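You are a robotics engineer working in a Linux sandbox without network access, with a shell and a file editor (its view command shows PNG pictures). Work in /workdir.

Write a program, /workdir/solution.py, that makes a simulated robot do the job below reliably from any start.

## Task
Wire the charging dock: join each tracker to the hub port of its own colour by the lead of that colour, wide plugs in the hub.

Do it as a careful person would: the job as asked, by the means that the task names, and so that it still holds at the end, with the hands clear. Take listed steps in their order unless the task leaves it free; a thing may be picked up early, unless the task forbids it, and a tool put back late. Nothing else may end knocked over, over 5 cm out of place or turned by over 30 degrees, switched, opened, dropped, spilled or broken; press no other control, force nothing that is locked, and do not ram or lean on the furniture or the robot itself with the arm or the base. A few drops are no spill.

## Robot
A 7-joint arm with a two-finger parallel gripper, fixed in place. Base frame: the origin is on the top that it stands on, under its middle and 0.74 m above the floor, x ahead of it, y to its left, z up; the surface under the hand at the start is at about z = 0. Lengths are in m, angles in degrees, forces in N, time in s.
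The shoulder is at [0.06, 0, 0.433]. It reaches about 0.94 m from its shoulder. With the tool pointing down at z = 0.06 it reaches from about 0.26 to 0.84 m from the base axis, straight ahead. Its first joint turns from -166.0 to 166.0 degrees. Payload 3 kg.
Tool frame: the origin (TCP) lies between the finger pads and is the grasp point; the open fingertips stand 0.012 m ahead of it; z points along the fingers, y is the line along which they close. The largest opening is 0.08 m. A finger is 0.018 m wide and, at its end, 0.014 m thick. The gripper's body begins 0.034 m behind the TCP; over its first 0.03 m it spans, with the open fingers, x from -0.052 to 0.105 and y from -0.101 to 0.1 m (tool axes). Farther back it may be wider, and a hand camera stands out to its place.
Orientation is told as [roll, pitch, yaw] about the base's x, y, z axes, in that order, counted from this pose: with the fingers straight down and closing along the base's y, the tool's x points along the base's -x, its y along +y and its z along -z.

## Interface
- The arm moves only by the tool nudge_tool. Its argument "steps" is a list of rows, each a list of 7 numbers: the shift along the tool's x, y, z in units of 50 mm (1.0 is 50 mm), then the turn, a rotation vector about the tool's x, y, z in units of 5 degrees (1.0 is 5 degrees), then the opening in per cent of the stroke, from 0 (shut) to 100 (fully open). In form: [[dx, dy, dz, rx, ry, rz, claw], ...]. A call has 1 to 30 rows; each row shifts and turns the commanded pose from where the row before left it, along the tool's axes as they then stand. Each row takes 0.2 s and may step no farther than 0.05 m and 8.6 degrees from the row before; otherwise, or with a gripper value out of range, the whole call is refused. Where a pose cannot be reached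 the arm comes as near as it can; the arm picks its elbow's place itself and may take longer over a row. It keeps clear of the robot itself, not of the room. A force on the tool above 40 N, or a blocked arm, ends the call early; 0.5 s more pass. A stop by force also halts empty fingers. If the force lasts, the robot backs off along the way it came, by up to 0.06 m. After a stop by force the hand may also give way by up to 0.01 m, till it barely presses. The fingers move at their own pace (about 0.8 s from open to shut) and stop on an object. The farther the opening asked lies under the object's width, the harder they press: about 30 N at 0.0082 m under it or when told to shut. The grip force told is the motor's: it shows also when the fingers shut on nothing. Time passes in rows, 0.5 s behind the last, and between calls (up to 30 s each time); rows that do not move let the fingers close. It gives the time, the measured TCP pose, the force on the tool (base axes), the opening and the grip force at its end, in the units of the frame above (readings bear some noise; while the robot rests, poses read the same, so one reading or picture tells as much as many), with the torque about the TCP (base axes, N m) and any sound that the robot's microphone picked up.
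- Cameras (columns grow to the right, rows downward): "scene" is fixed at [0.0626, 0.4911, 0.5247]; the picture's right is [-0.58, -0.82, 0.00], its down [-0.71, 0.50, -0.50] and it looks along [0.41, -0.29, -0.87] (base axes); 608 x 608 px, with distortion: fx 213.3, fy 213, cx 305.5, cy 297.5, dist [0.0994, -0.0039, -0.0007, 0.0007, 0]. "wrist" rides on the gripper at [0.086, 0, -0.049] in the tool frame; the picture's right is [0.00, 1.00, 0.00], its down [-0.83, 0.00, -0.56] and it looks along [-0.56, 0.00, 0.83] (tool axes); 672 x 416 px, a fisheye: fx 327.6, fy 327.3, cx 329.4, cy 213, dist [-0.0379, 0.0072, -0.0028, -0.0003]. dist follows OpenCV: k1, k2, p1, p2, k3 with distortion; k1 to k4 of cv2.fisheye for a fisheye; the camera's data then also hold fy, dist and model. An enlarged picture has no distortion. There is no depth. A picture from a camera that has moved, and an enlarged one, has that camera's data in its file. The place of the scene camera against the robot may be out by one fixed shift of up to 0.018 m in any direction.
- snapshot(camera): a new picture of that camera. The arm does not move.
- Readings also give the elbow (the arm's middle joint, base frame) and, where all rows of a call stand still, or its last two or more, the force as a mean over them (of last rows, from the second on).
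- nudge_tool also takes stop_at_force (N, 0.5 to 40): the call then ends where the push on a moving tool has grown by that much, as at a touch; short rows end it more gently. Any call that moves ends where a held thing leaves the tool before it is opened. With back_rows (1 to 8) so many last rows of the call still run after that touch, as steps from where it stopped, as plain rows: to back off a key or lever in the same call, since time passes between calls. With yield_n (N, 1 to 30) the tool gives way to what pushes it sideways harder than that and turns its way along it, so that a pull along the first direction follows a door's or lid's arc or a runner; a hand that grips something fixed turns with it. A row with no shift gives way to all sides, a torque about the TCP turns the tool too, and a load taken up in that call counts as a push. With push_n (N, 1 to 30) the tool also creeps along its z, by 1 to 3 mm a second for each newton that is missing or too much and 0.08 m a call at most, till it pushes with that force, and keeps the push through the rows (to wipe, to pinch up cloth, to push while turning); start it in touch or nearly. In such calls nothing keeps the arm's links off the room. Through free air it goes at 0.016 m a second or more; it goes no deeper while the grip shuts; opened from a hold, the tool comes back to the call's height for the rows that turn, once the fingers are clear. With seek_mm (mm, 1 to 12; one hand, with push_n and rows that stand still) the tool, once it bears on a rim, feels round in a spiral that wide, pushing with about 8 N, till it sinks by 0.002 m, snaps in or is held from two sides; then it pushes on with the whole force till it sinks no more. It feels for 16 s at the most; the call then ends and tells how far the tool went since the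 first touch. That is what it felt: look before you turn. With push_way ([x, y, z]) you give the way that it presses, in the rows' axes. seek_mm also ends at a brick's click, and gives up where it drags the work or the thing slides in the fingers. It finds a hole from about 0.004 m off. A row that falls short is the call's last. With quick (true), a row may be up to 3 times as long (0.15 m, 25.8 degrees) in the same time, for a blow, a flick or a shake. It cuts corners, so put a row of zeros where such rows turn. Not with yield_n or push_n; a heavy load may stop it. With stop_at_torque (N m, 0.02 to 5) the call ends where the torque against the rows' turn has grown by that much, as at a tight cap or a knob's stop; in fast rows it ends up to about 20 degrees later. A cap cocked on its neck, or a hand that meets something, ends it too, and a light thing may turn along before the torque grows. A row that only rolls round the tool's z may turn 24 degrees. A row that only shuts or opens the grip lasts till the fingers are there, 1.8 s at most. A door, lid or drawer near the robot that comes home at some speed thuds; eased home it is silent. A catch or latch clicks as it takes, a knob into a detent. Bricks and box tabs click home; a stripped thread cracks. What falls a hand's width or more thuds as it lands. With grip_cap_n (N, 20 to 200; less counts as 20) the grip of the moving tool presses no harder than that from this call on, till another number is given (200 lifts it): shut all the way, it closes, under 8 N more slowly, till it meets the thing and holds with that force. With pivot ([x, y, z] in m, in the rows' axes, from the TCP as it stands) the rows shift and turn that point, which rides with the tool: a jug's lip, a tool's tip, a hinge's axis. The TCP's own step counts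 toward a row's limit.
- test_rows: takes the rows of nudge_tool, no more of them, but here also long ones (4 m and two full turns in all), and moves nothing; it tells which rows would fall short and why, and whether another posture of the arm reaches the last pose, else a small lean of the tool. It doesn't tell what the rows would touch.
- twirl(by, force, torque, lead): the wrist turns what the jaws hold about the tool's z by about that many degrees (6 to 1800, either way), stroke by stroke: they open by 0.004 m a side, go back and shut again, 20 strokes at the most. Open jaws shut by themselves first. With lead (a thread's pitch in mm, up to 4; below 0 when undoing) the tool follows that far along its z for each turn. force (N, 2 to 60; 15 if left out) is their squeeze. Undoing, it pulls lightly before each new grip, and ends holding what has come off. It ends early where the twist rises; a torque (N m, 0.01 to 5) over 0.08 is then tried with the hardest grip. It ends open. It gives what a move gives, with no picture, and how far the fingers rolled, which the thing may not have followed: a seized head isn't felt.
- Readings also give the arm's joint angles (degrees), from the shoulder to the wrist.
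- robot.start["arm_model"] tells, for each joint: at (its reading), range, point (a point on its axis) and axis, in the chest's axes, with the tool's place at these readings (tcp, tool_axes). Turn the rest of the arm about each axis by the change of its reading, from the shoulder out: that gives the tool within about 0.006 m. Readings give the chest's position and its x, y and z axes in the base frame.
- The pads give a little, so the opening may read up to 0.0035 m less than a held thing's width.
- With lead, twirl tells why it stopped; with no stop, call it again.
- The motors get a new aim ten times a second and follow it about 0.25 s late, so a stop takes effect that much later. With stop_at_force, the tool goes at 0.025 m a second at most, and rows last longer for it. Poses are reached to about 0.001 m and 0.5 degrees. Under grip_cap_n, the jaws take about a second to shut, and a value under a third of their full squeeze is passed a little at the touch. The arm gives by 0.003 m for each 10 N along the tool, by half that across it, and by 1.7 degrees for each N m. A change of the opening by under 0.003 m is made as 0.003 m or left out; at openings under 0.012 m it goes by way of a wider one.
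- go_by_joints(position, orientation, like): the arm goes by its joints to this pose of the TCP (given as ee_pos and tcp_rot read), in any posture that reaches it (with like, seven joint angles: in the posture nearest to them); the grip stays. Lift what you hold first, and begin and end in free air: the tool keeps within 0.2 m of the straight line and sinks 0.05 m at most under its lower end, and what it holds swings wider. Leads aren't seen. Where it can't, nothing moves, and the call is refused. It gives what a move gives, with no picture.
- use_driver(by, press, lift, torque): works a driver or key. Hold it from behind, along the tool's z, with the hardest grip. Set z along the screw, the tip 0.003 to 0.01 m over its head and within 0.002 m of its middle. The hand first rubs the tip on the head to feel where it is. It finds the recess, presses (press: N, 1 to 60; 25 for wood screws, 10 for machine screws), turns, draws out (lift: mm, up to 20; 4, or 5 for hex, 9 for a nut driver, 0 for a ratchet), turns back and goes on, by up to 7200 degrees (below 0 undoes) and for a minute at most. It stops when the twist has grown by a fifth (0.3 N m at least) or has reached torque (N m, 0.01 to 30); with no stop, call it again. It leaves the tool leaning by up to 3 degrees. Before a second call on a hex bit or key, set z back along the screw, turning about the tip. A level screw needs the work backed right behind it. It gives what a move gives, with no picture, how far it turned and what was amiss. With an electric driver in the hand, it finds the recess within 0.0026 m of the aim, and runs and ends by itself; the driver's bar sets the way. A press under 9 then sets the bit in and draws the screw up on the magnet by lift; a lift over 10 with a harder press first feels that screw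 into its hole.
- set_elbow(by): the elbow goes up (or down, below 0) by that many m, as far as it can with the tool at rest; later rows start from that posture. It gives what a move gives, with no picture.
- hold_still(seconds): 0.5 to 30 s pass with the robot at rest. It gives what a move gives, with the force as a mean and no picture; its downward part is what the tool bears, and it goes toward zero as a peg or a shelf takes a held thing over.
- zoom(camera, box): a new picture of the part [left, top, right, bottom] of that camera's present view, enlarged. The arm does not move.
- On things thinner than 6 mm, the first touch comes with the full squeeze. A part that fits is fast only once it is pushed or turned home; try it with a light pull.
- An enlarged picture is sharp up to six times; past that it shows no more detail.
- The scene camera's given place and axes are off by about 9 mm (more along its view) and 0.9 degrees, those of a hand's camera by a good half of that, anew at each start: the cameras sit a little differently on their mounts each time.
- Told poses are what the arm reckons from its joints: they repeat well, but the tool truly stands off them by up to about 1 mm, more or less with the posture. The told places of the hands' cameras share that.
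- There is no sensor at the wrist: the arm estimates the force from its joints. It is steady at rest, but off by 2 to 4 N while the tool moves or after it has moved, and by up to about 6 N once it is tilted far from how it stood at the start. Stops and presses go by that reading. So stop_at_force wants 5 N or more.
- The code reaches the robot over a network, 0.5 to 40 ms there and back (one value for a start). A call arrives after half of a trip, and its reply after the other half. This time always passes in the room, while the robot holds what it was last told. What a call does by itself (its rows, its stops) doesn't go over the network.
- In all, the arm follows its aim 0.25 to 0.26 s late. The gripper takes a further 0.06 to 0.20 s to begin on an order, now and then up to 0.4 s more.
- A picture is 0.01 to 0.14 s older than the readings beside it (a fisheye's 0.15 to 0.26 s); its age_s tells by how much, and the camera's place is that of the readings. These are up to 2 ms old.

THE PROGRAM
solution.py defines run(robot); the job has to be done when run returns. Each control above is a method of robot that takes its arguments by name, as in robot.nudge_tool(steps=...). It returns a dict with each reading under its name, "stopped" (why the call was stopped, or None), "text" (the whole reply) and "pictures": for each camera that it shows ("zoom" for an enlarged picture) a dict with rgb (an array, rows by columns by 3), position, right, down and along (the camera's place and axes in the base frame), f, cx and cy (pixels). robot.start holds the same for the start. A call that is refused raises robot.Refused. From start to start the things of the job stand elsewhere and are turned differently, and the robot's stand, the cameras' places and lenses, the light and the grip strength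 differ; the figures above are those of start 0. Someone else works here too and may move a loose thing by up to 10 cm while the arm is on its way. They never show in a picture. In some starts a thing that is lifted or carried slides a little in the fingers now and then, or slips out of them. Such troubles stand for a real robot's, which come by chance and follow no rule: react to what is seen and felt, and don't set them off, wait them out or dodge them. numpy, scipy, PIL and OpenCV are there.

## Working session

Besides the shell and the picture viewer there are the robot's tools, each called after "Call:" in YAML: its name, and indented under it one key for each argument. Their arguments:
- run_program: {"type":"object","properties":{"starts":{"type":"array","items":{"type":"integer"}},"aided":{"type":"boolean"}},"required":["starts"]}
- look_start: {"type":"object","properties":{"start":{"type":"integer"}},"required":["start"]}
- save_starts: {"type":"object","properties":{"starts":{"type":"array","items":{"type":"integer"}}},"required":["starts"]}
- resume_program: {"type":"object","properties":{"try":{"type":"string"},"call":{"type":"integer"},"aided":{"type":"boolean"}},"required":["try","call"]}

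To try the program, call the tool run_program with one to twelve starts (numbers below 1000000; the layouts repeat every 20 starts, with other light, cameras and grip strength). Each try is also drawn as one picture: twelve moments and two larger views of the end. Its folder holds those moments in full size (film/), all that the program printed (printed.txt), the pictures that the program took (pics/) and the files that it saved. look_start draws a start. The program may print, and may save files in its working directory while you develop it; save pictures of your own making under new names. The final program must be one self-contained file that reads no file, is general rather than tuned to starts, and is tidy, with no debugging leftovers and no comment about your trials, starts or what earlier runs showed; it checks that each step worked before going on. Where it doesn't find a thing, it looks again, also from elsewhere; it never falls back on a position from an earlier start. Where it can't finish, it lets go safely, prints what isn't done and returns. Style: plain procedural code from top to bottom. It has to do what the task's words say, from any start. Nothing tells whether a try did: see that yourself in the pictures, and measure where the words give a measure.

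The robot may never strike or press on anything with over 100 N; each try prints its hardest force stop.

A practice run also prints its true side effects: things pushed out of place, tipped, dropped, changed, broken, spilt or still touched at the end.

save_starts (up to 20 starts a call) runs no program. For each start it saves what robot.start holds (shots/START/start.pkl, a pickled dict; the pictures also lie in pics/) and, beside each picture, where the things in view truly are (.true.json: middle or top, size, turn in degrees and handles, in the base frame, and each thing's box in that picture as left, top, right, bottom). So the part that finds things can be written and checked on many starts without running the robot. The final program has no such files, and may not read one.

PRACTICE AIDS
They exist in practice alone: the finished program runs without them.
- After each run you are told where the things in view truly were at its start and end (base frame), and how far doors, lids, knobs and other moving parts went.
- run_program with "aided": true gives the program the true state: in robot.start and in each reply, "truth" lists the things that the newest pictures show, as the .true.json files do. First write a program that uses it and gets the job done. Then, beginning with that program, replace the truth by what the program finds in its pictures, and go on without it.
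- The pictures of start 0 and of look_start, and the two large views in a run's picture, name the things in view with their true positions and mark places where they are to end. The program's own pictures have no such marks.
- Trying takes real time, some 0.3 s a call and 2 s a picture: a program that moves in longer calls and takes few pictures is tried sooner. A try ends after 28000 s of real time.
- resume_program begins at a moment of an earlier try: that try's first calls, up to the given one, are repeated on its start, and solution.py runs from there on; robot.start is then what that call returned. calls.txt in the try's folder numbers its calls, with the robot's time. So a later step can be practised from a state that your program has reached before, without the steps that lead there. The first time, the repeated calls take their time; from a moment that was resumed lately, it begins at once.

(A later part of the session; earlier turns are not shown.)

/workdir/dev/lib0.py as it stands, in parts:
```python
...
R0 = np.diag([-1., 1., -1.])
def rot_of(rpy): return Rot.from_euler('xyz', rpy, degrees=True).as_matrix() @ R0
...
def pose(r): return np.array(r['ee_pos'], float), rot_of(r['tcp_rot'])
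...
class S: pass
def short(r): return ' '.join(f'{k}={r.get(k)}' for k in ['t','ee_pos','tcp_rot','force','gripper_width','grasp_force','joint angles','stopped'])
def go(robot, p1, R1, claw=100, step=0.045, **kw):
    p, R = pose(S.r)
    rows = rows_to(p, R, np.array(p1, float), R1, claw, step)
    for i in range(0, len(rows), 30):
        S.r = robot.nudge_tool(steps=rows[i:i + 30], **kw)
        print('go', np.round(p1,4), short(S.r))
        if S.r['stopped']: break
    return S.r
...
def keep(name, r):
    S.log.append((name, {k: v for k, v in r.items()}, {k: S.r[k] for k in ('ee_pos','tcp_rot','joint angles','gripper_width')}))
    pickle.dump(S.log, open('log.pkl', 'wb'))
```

View /workdir/dev/a.png

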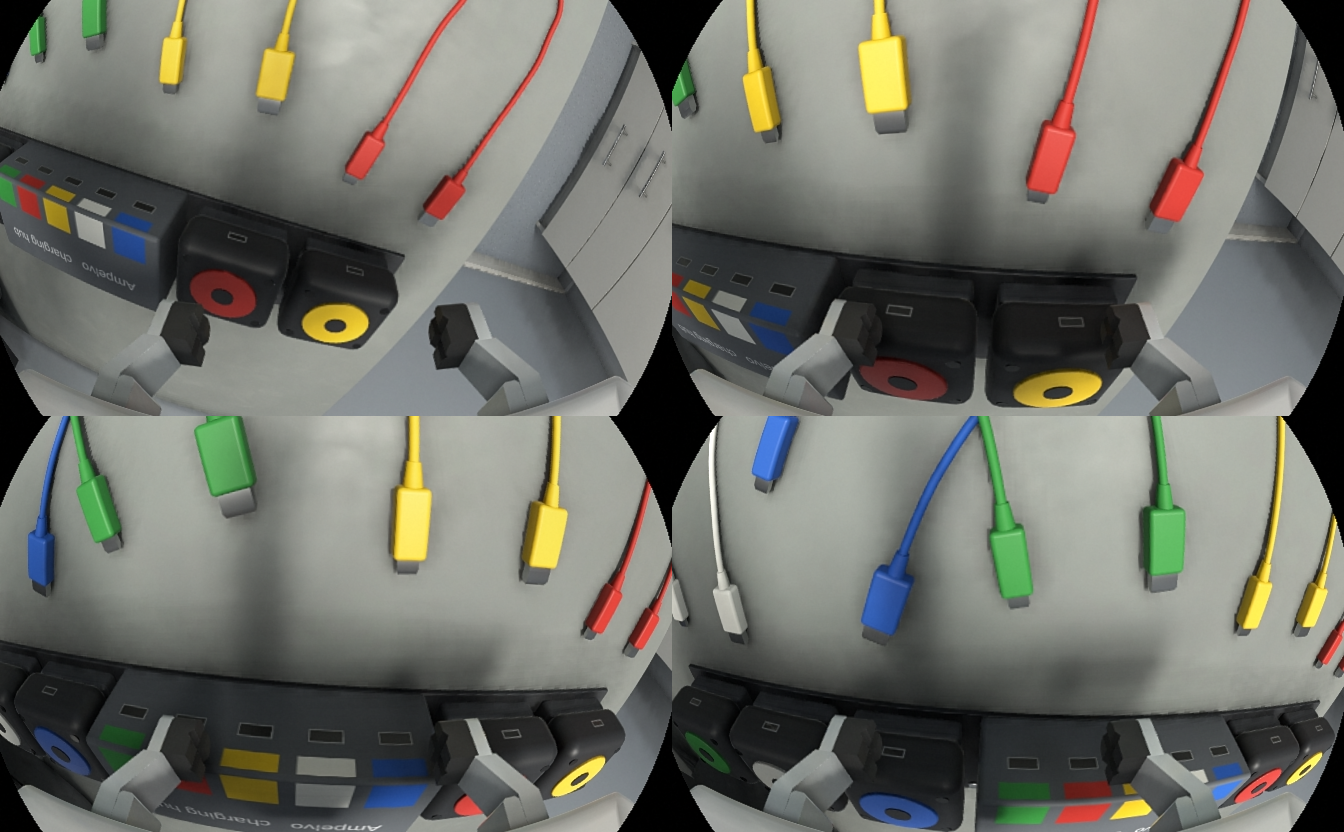

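View /workdir/dev/b.png

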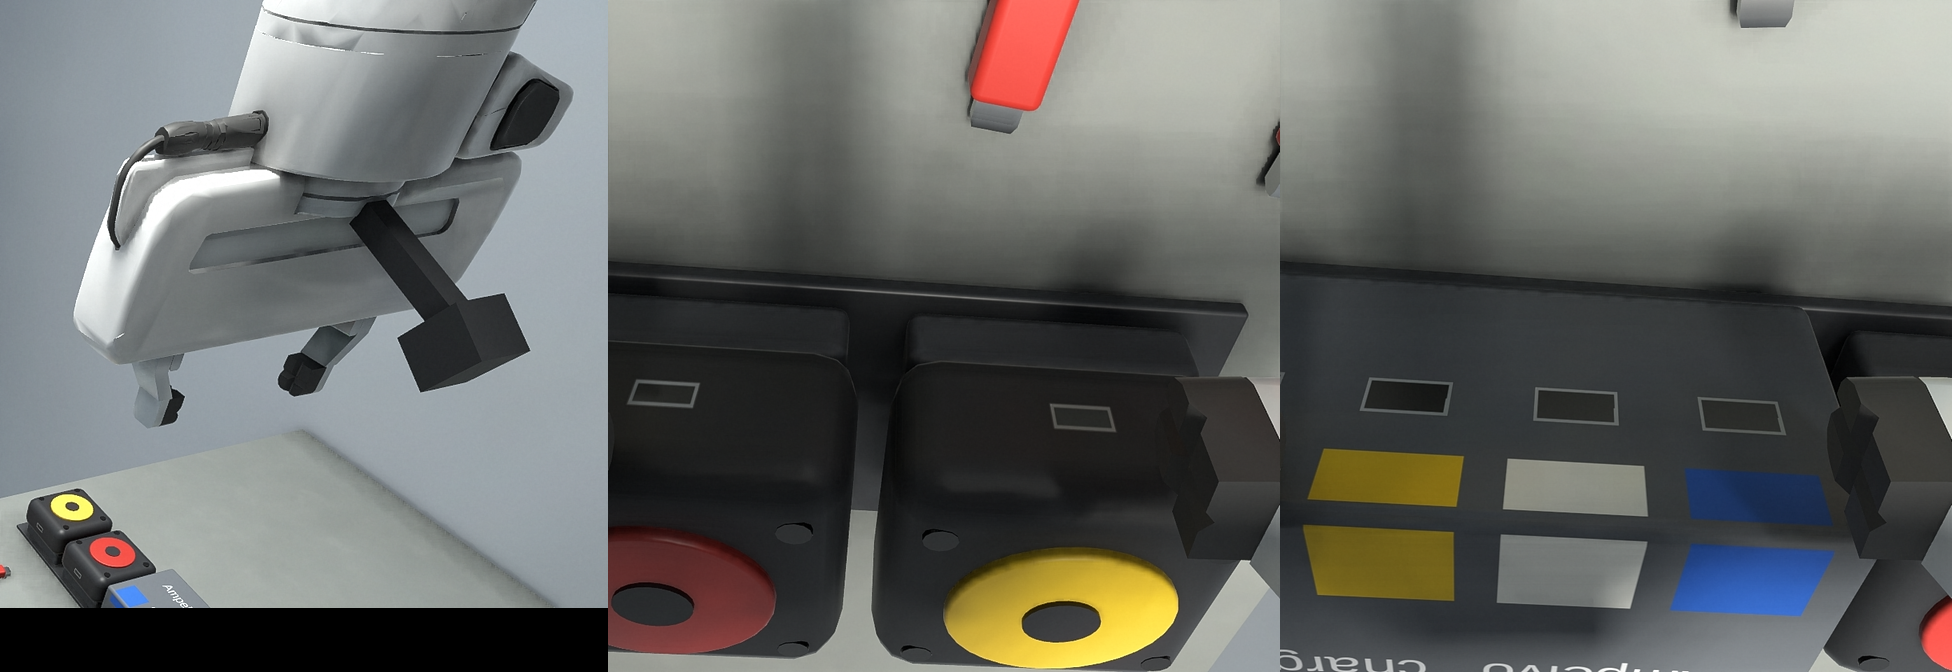

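```bash
cd /workdir; cat > dev/e2.py <<'E'
def look_pose(target, yaw, down, dist, roll=0):
    # camera looks at target; 'down' = angle of view below horizontal
    R = Rot.from_euler('z', yaw, degrees=True).as_matrix() @ R0 @ Rot.from_euler('y', -(56 - down), degrees=True).as_matrix()
    a = R @ np.array([-0.56, 0, 0.83]); a /= np.linalg.norm(a)
    return np.array(target) - a * dist - R @ np.array([0.086, 0, -0.049]), R
def run(robot):
    S.r = robot.start
    hub = np.array([0.40, 0.262, 0.04])
    for i, (yaw, down, dist) in enumerate([(0, 75, 0.25), (-30, 70, 0.2), (-60, 60, 0.2), (-90, 56, 0.2), (-90, 40, 0.17), (-115, 50, 0.17), (-60, 40, 0.17), (-90, 80, 0.2)]):
        p, R = look_pose(hub, yaw, down, dist)
        go(robot, p, R); S.r = robot.hold_still(seconds=0.5); print(short(S.r))
        keep(f'h{i}', robot.zoom(camera='wrist', box=[170, 50, 490, 370]))
    for i, x in enumerate([0.59, 0.52, 0.46, 0.40, 0.34, 0.28, 0.21, 0.14]):
        p, R = look_pose([x, 0.262, 0.03], -90, 40, 0.16)
        go(robot, p, R); S.r = robot.hold_still(seconds=0.5); print(short(S.r))
        keep(f't{i}', robot.zoom(camera='wrist', box=[170, 50, 490, 370]))
    go(robot, [0.2, 0.36, 0.15], rot_of([0,0,-90]), claw=20); S.r = robot.hold_still(seconds=1); print(short(S.r))
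    keep('f0', robot.snapshot(camera='wrist'))
    keep('f1', robot.zoom(camera='wrist', box=[265, 286, 395, 416]))
    try:
        keep('f2', robot.zoom(camera='wrist', box=[265, 330, 395, 460]))
    except robot.Refused as e: print(e)
    keep('f3', robot.snapshot(camera='scene'))
E
cat dev/lib0.py dev/e2.py > solution.py
```

```text
(no output)
```

Call:
run_program:
  starts: [1]

```text
start 1: the program ran to its end; ended at 39 s after 54 calls; force stops 0; side effects: none; picture: runs/004_start1/film.png
truly, at the start (base frame, m): red lead middle [0.59, 0.426, 0.002]; wide red plug middle [0.608, 0.323, 0.005], turned 173.0 degrees; narrow red plug middle [0.548, 0.332, 0.005], turned 173.0 degrees; yellow lead middle [0.445, 0.454, 0.002]; wide yellow plug middle [0.486, 0.358, 0.005], turned -174.0 degrees; narrow yellow plug middle [0.427, 0.353, 0.005], turned -174.0 degrees; green lead middle [0.304, 0.458, 0.003]; wide green plug middle [0.361, 0.371, 0.005], turned -164.0 degrees; narrow green plug middle [0.303, 0.356, 0.005], turned -165.0 degrees; blue lead middle [0.281, 0.451, 0.004]; wide blue plug middle [0.255, 0.334, 0.005], turned 159.0 degrees; narrow blue plug middle [0.207, 0.402, 0.005], turned 155.0 degrees; white lead middle [0.133, 0.425, 0.002]; wide white plug middle [0.157, 0.324, 0.005], turned 177.0 degrees; narrow white plug middle [0.098, 0.329, 0.005], turned 177.0 degrees
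truly, at the end (base frame, m): red lead middle [0.59, 0.426, 0.002]; wide red plug middle [0.608, 0.323, 0.005], turned 173.0 degrees; narrow red plug middle [0.548, 0.332, 0.005], turned 173.0 degrees; yellow lead middle [0.445, 0.454, 0.002]; wide yellow plug middle [0.486, 0.358, 0.005], turned -174.0 degrees; narrow yellow plug middle [0.427, 0.353, 0.005], turned -174.0 degrees; green lead middle [0.304, 0.458, 0.003]; wide green plug middle [0.361, 0.371, 0.005], turned -164.0 degrees; narrow green plug middle [0.303, 0.356, 0.005], turned -165.0 degrees; blue lead middle [0.281, 0.451, 0.004]; wide blue plug middle [0.255, 0.334, 0.005], turned 159.0 degrees; narrow blue plug middle [0.207, 0.402, 0.005], turned 155.0 degrees; white lead middle [0.133, 0.425, 0.002]; wide white plug middle [0.157, 0.324, 0.005], turned 177.0 degrees; narrow white plug middle [0.098, 0.329, 0.005], turned 177.0 degrees; cooler middle [-0.058, 0.443, 0.053], turned 180.0 degrees
p_rot=[0.4, -16.1, -90.3] force=[-1.3, 0.0, 1.2] gripper_width=0.08 grasp_force=0.1 joint angles=[99.6, 43.7, -47.7, 135.0, 41.1, 34.4, 108.9] stopped=None
t=28.7 ee_pos=[0.4005, 0.2882, 0.1095] tcp_rot=[0.3, -16.2, -90.2] force=[-1.1, -0.1, 0.7] gripper_width=0.08 grasp_force=0.0 joint angles=[99.5, 43.7, -47.7, 134.9, 41.0, 34.6, 108.9] stopped=None
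go [0.34   0.2884 0.1094] t=29.7 ee_pos=[0.3396, 0.2891, 0.1097] tcp_rot=[-0.1, -16.0, -89.7] force=[-1.7, -0.3, 0.0] gripper_width=0.08 grasp_force=0.1 joint angles=[109.9, 41.3, -49.6, 141.8, 45.9, 33.5, 110.1] stopped=None
t=30.7 ee_pos=[0.3396, 0.2891, 0.1097] tcp_rot=[-0.2, -16.0, -89.7] force=[-1.7, 0.6, -0.2] gripper_width=0.08 grasp_force=0.1 joint angles=[109.8, 41.3, -49.6, 141.7, 45.8, 33.7, 110.1] stopped=None
go [0.28   0.2884 0.1094] t=31.7 ee_pos=[0.2802, 0.2879, 0.1097] tcp_rot=[-0.1, -15.8, -90.2] force=[-0.2, -0.4, -0.6] gripper_width=0.08 grasp_force=0.0 joint angles=[123.4, 41.8, -53.2, 147.1, 54.5, 35.3, 111.0] stopped=None
t=32.7 ee_pos=[0.2801, 0.2879, 0.1096] tcp_rot=[-0.1, -15.8, -90.1] force=[-0.6, -0.7, 0.2] gripper_width=0.08 grasp_force=0.1 joint angles=[123.3, 41.8, -53.1, 147.1, 54.4, 35.2, 110.9] stopped=None
go [0.21   0.2884 0.1094] t=33.7 ee_pos=[0.2328, 0.2891, 0.109] tcp_rot=[-0.1, -15.8, -90.1] force=[-1.4, -1.2, 0.9] gripper_width=0.08 grasp_force=0.0 joint angles=[130.0, 38.6, -52.3, 150.9, 55.2, 33.6, 116.1] stopped=None
t=34.7 ee_pos=[0.2332, 0.2891, 0.109] tcp_rot=[-0.1, -15.8, -90.1] force=[-1.4, -1.3, 0.8] gripper_width=0.08 grasp_force=0.1 joint angles=[129.9, 38.6, -52.3, 150.9, 55.2, 33.7, 116.1] stopped=None
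go [0.14   0.2884 0.1094] t=35.5 ee_pos=[0.232, 0.2893, 0.109] tcp_rot=[-0.1, -15.8, -90.1] force=[-1.1, 0.1, 0.6] gripper_width=0.08 grasp_force=0.1 joint angles=[130.0, 38.6, -52.3, 150.9, 55.2, 33.7, 116.2] stopped=None
t=36.5 ee_pos=[0.232, 0.2894, 0.109] tcp_rot=[-0.1, -15.8, -90.1] force=[-1.1, 0.1, 0.5] gripper_width=0.08 grasp_force=0.0 joint angles=[130.0, 38.6, -52.3, 150.9, 55.2, 33.7, 116.2] stopped=None
go [0.2  0.36 0.15] t=37.6 ee_pos=[0.2002, 0.3596, 0.1501] tcp_rot=[0.2, 0.0, -90.0] force=[-0.2, -1.2, 2.4] gripper_width=0.0163 grasp_force=0.1 joint angles=[134.5, 26.7, -52.9, 151.7, 62.5, 23.6, 114.2] stopped=None
t=39.1 ee_pos=[0.2, 0.3593, 0.1498] tcp_rot=[0.2, 0.0, -89.9] force=[-0.8, -0.8, 2.0] gripper_width=0.0163 grasp_force=0.1 joint angles=[134.5, 26.7, -52.9, 151.7, 62.6, 23.6, 114.2] stopped=None
460 is not a number from 0 to 416
```

```bash
cd /workdir; grep '^t=' runs/004_start1/printed.txt | cut -c1-250 | sed 's/force=.*joint angles//' ; python3 - <<'E'
import cv2, numpy as np, pickle
L=pickle.load(open('runs/004_start1/log.pkl','rb'))
ims={n:list(r['pictures'].values())[0]['rgb'][:,:,::-1] for n,r,_ in L}
a=[cv2.resize(ims[k],(448,448),interpolation=cv2.INTER_AREA) for k in [f'h{i}' for i in range(8)]+[f't{i}' for i in range(7)]+['f1']]
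cv2.imwrite('dev/a.png',np.vstack([np.hstack(a[i*4:i*4+4]) for i in range(4)]))
E
```

```text
t=2.4 ee_pos=[0.4001, 0.2618, 0.2069] tcp_rot=[0.1, 18.9, 0.1] =[39.8, 11.7, -5.0, 139.6, 16.4, 45.7, 21.4] stopped=None
t=4.8 ee_pos=[0.403, 0.26, 0.1596] tcp_rot=[-0.2, 14.0, -30.0] =[40.4, 16.6, -4.1, 144.1, 30.2, 28.6, 38.6] stopped=None
t=7.2 ee_pos=[0.3914, 0.2778, 0.1588] tcp_rot=[0.3, 4.3, -60.1] =[54.1, 16.2, -10.9, 148.6, 27.3, 15.8, 77.5] stopped=None
t=9.7 ee_pos=[0.4001, 0.2875, 0.1564] tcp_rot=[-0.3, -0.5, -90.1] =[70.3, 19.8, -25.3, 145.4, 26.1, 18.9, 111.5] stopped=None
t=11.6 ee_pos=[0.4003, 0.2968, 0.1261] tcp_rot=[0.1, -15.9, -89.9] =[92.9, 35.8, -42.9, 136.1, 26.7, 32.4, 118.4] stopped=None
t=14.0 ee_pos=[0.408, 0.2786, 0.1306] tcp_rot=[0.1, -5.8, -114.9] =[96.3, 37.1, -48.6, 138.4, 52.6, 32.9, 118.5] stopped=None
t=17.1 ee_pos=[0.3831, 0.2914, 0.1252] tcp_rot=[-0.1, -15.9, -60.1] =[104.0, 38.2, -47.5, 142.3, 37.1, 23.0, 85.5] stopped=None
t=20.1 ee_pos=[0.3993, 0.2386, 0.1574] tcp_rot=[-0.1, 23.8, -90.1] =[66.6, 17.2, -28.9, 148.4, 89.6, 26.3, 44.2] stopped=None
t=22.7 ee_pos=[0.5893, 0.2879, 0.1108] tcp_rot=[0.4, -16.0, -90.2] =[74.8, 57.8, -46.0, 104.3, 36.4, 46.5, 102.7] stopped=None
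t=24.7 ee_pos=[0.5204, 0.288, 0.1088] tcp_rot=[-0.2, -15.8, -90.1] =[83.5, 52.4, -46.6, 116.8, 38.4, 41.9, 103.4] stopped=None
t=26.7 ee_pos=[0.4602, 0.2882, 0.1094] tcp_rot=[-0.2, -16.1, -89.6] =[91.0, 47.5, -46.9, 126.5, 38.9, 37.8, 105.6] stopped=None
t=28.7 ee_pos=[0.4005, 0.2882, 0.1095] tcp_rot=[0.3, -16.2, -90.2] =[99.5, 43.7, -47.7, 134.9, 41.0, 34.6, 108.9] stopped=None
t=30.7 ee_pos=[0.3396, 0.2891, 0.1097] tcp_rot=[-0.2, -16.0, -89.7] =[109.8, 41.3, -49.6, 141.7, 45.8, 33.7, 110.1] stopped=None
t=32.7 ee_pos=[0.2801, 0.2879, 0.1096] tcp_rot=[-0.1, -15.8, -90.1] =[123.3, 41.8, -53.1, 147.1, 54.4, 35.2, 110.9] stopped=None
t=34.7 ee_pos=[0.2332, 0.2891, 0.109] tcp_rot=[-0.1, -15.8, -90.1] =[129.9, 38.6, -52.3, 150.9, 55.2, 33.7, 116.1] stopped=None
t=36.5 ee_pos=[0.232, 0.2894, 0.109] tcp_rot=[-0.1, -15.8, -90.1] =[130.0, 38.6, -52.3, 150.9, 55.2, 33.7, 116.2] stopped=None
t=39.1 ee_pos=[0.2, 0.3593, 0.1498] tcp_rot=[0.2, 0.0, -89.9] =[134.5, 26.7, -52.9, 151.7, 62.6, 23.6, 114.2] stopped=None
```

View /workdir/dev/a.png

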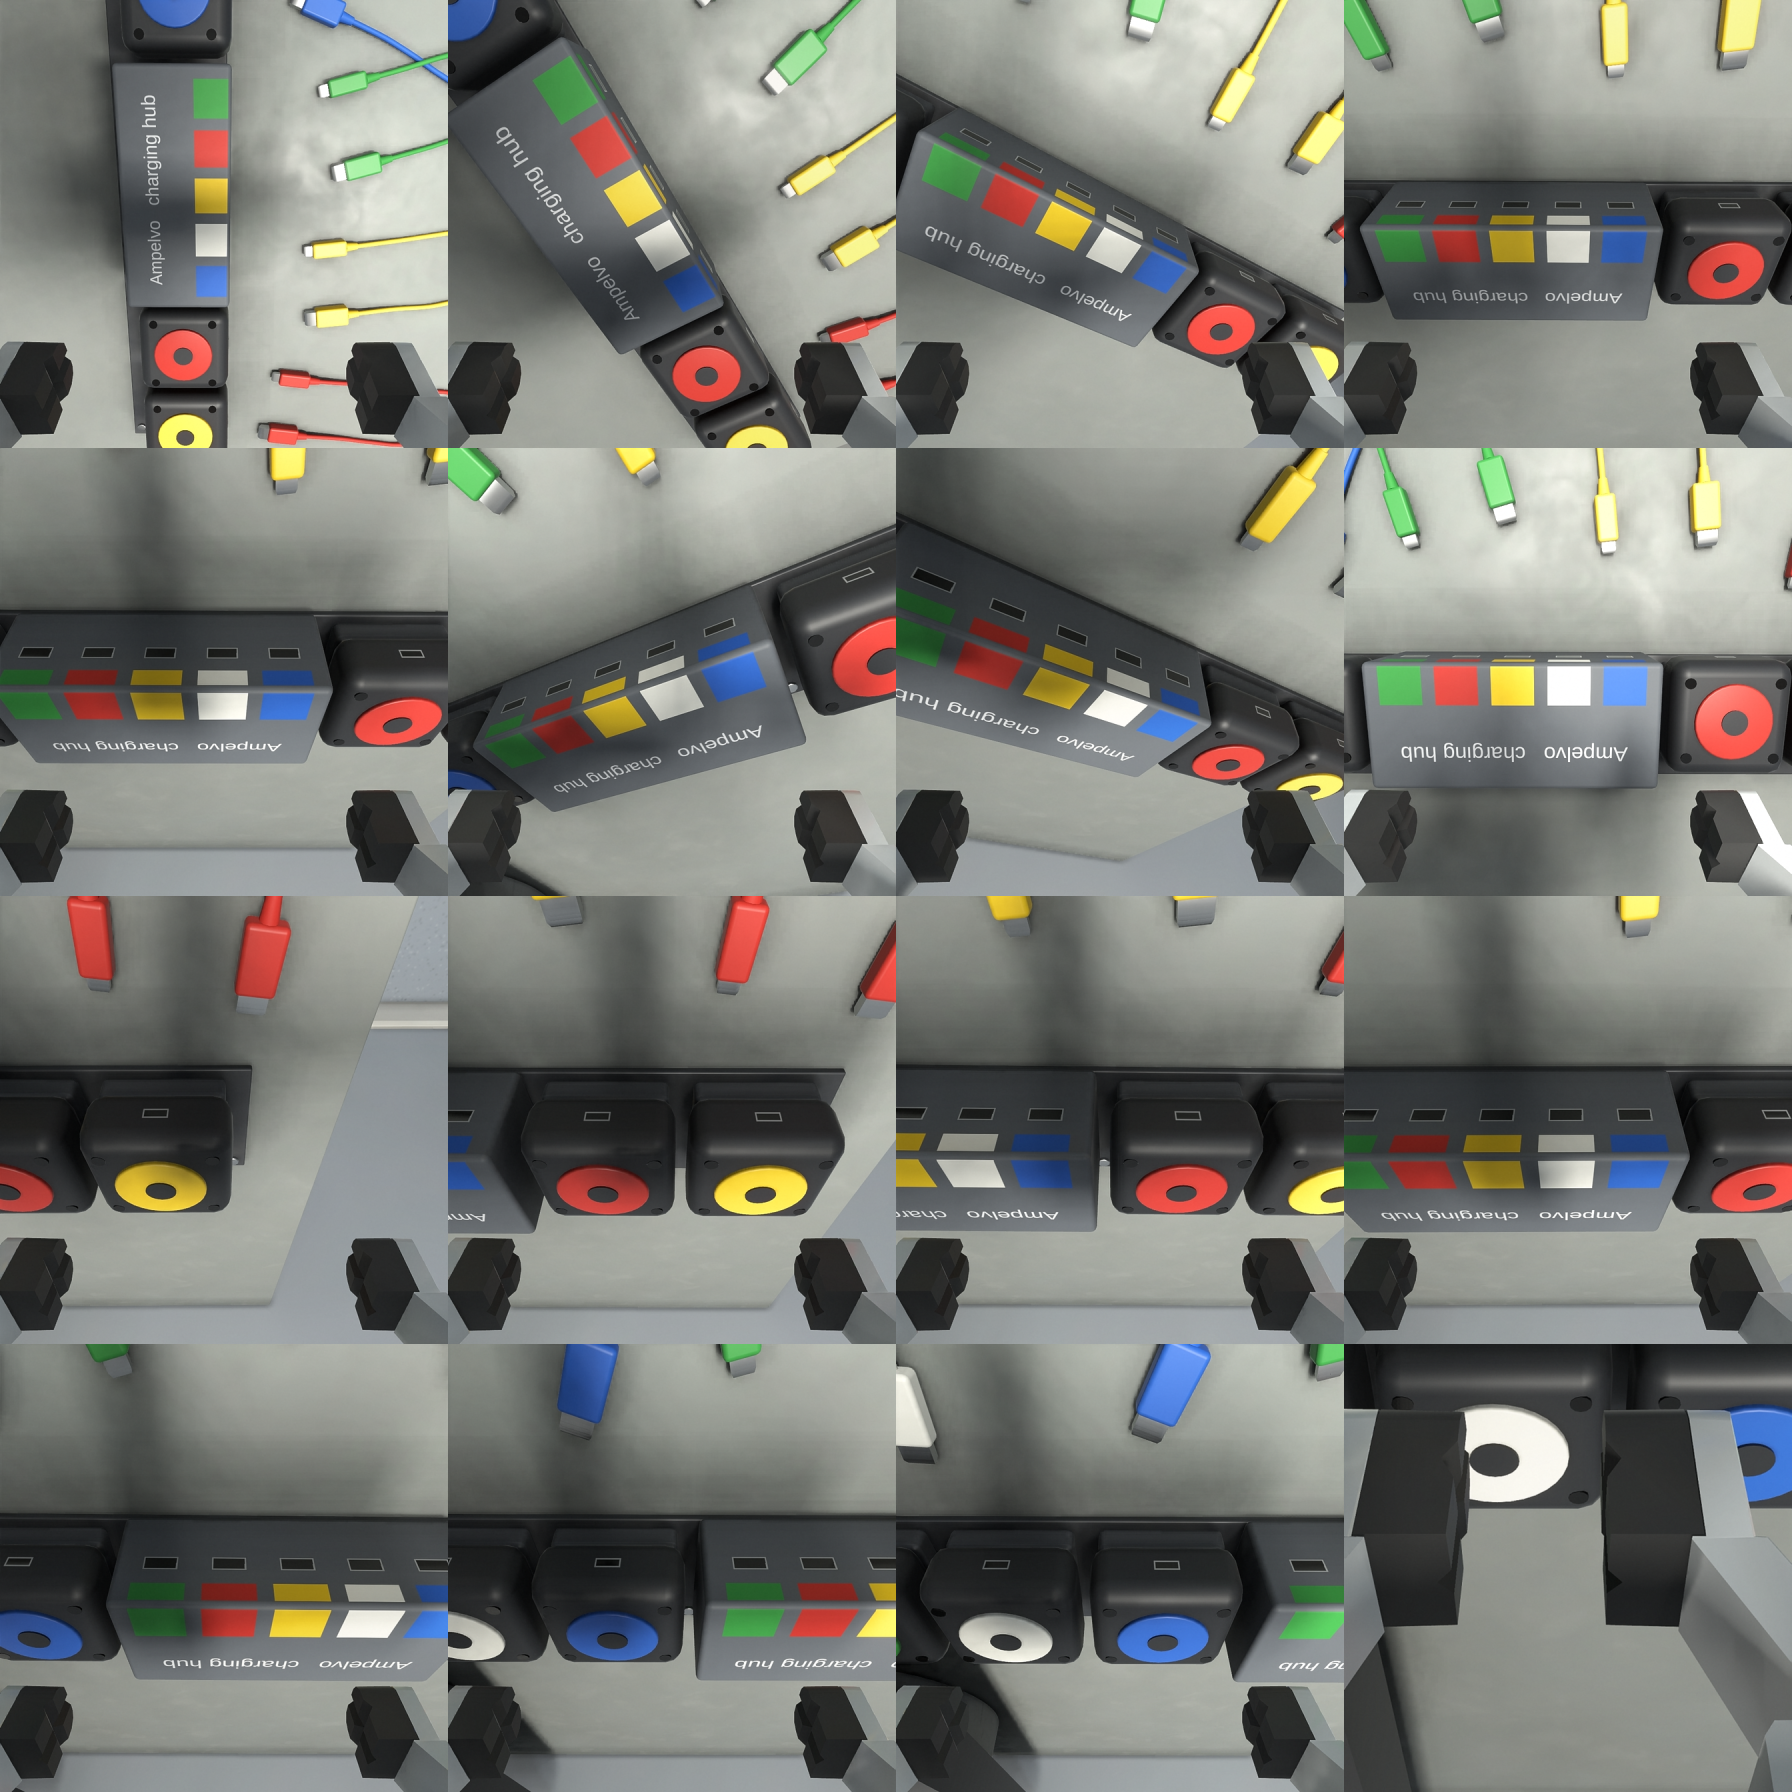

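```bash
cd /workdir; cat > dev/ba0.py <<'E'
import sys; sys.path.insert(0,'dev')
from lib0 import *
from scipy.optimize import least_squares
from scipy.ndimage import map_coordinates, gaussian_filter
L=pickle.load(open('runs/004_start1/log.pkl','rb'))
V=[]
for n,r,st in L:
    if n[0] in 'ht':
        p=r['pictures']['zoom']; p=dict(p); p['name']=n; p['st']=st
        p['R']=np.array([p['right'],p['down'],p['along']]).T; p['img']=gaussian_filter(p['rgb'].astype(float),(0.8,0.8,0))
        V.append(p)
        P,R=pose(st)
        if n in('h0','h5'): print(R.T@(p['position']-P), R.T@p['R'], p['f'],p['cx'],p['cy'])
def proj(v,X,m):
    R=v['R']@Rot.from_rotvec(m[3:6]).as_matrix(); c=v['position']+v['R']@m[:3]
    q=(X-c)@R
    return q[:,:2]/q[:,2:]*v['f']*(1+m[6])+[v['cx'],v['cy']]
# manual top label centres (in 448 scale)
obs={'h0':[(210,98),(210,149),(211,195),(211,240),(211,281)],
'h2':[(951-896,176),(1008-896,203),(1062-896,227),(1114-896,250),(1162-896,271)],
'h3':[(1401-1344,246),(1456-1344,246),(1512-1344,246),(1568-1344,246),(1623-1344,246)],
'h5':[(514-448,750-448),(563-448,733-448),(615-448,714-448),(671-448,693-448),(734-448,671-448)],
'h7':[(1399-1344,686-448),(1456-1344,686-448),(1512-1344,686-448),(1569-1344,686-448),(1625-1344,686-448)]}
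def res(x):
    m=np.r_[x[:6],0]; out=[]
    X=np.array([[x[6]+(i-2)*x[10]*np.cos(x[9]),x[7]+(i-2)*x[10]*np.sin(x[9]),x[8]] for i in range(5)])
    for v in V:
        if v['name'] in obs: out.append((proj(v,X,m)-np.array(obs[v['name']])*1.5).ravel())
    return np.concatenate(out+[x[:3]/0.005,x[3:6]/0.01])
s=least_squares(res,np.r_[np.zeros(6),0.4,0.25,0.05,0,0.03]); print(s.x.round(4),np.std(s.fun))
E
python3 dev/ba0.py
```

```text
[ 0.08588246 -0.00049972 -0.04955374] [[ 7.59206092e-04 -8.27402011e-01 -5.61590496e-01]
 [ 1.00000294e+00  6.96435010e-04  1.96364598e-04]
 [ 3.14088997e-04 -5.61587364e-01  8.27401635e-01]] 558.3 334.4 343.7
[ 0.08552777  0.00060246 -0.04949553] [[ 1.28745646e-03 -8.26612683e-01 -5.62753988e-01]
 [ 9.99983740e-01  1.54671321e-03 -1.26372159e-05]
 [ 1.01143909e-03 -5.62644089e-01  8.26602685e-01]] 558.3 334.4 343.7
[ 6.700e-03  2.000e-04 -6.100e-03 -1.600e-03 -8.200e-03  2.260e-02
  3.759e-01  2.588e-01  5.390e-02 -1.480e-02  2.940e-02] 1.4966873653012291
```

```bash
cd /workdir; cat >> dev/ba0.py <<'E'
for v in V:
    P,R=pose(v['st']); print(v['name'],(R.T@(v['position']-P)*1000).round(2), np.degrees(Rot.from_matrix((R.T@v['R']).T@(pose(V[0]['st'])[1].T@V[0]['R'])).as_rotvec()).round(2))
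m=np.r_[s.x[:6],0]; x=s.x
# rectify front plane and top plane
def rect(v,O,U,W,nu,nw,sc=0.0002):
    g=np.stack(np.meshgrid(np.arange(nu),np.arange(nw)),-1).reshape(-1,2)*sc
    uv=proj(v,O+g[:,:1]*U+g[:,1:]*W,m).astype(np.float32).reshape(nw,nu,2)
    return cv2.remap(v['rgb'][:,:,::-1],uv[...,0],uv[...,1],cv2.INTER_CUBIC)
U=np.array([np.cos(x[9]),np.sin(x[9]),0]); N=np.array([-U[1],U[0],0]); C=np.array([x[6],x[7],0])
out=[]
for v in V:
    if v['name'] in('h3','h4','h5','h6','t3'):
        out.append(np.hstack([rect(v,C-0.1*U+0.013*N+[0,0,0.06],U,np.array([0,0,-1]),1000,300),rect(v,C-0.1*U+0.02*N+[0,0,x[8]],U,-N,1000,300)]))
cv2.imwrite('dev/a.png',np.vstack(out))
E
python3 dev/ba0.py
```

```text
[ 0.08588246 -0.00049972 -0.04955374] [[ 7.59206092e-04 -8.27402011e-01 -5.61590496e-01]
 [ 1.00000294e+00  6.96435010e-04  1.96364598e-04]
 [ 3.14088997e-04 -5.61587364e-01  8.27401635e-01]] 558.3 334.4 343.7
[ 0.08552777  0.00060246 -0.04949553] [[ 1.28745646e-03 -8.26612683e-01 -5.62753988e-01]
 [ 9.99983740e-01  1.54671321e-03 -1.26372159e-05]
 [ 1.01143909e-03 -5.62644089e-01  8.26602685e-01]] 558.3 334.4 343.7
[ 6.700e-03  2.000e-04 -6.100e-03 -1.600e-03 -8.200e-03  2.260e-02
  3.759e-01  2.588e-01  5.390e-02 -1.480e-02  2.940e-02] 1.4966873653012291
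h0 [ 85.88  -0.5  -49.55] [-0.  0.  0.]
h1 [ 85.8   -0.42 -49.72] [-0.01 -0.03  0.01]
h2 [ 85.4    0.26 -49.54] [-0.02  0.02 -0.04]
h3 [ 85.37  -0.11 -49.35] [-0.02 -0.06  0.02]
h4 [ 8.527e+01  5.000e-02 -4.924e+01] [-0.03 -0.    0.02]
h5 [ 85.53   0.6  -49.5 ] [0.08 0.01 0.05]
h6 [ 8.552e+01 -1.000e-02 -4.952e+01] [ 0.02 -0.07 -0.04]
h7 [ 85.58   0.31 -49.8 ] [-0.01  0.06  0.03]
t0 [ 85.5    0.31 -49.38] [-0.03  0.05  0.  ]
t1 [ 85.25   0.46 -49.48] [ 0.04 -0.03 -0.05]
t2 [ 85.44   0.4  -49.43] [ 0.01 -0.01  0.01]
t3 [ 85.36   0.13 -49.58] [-0.    0.03  0.01]
t4 [ 85.1    0.43 -49.68] [ 0.02 -0.02  0.05]
t5 [ 85.37   0.35 -49.41] [ 0.02 -0.01  0.03]
t6 [ 8.496e+01 -5.000e-02 -4.940e+01] [ 0.03 -0.    0.05]
t7 [ 84.99   0.45 -49.3 ] [0.03 0.02 0.03]
```

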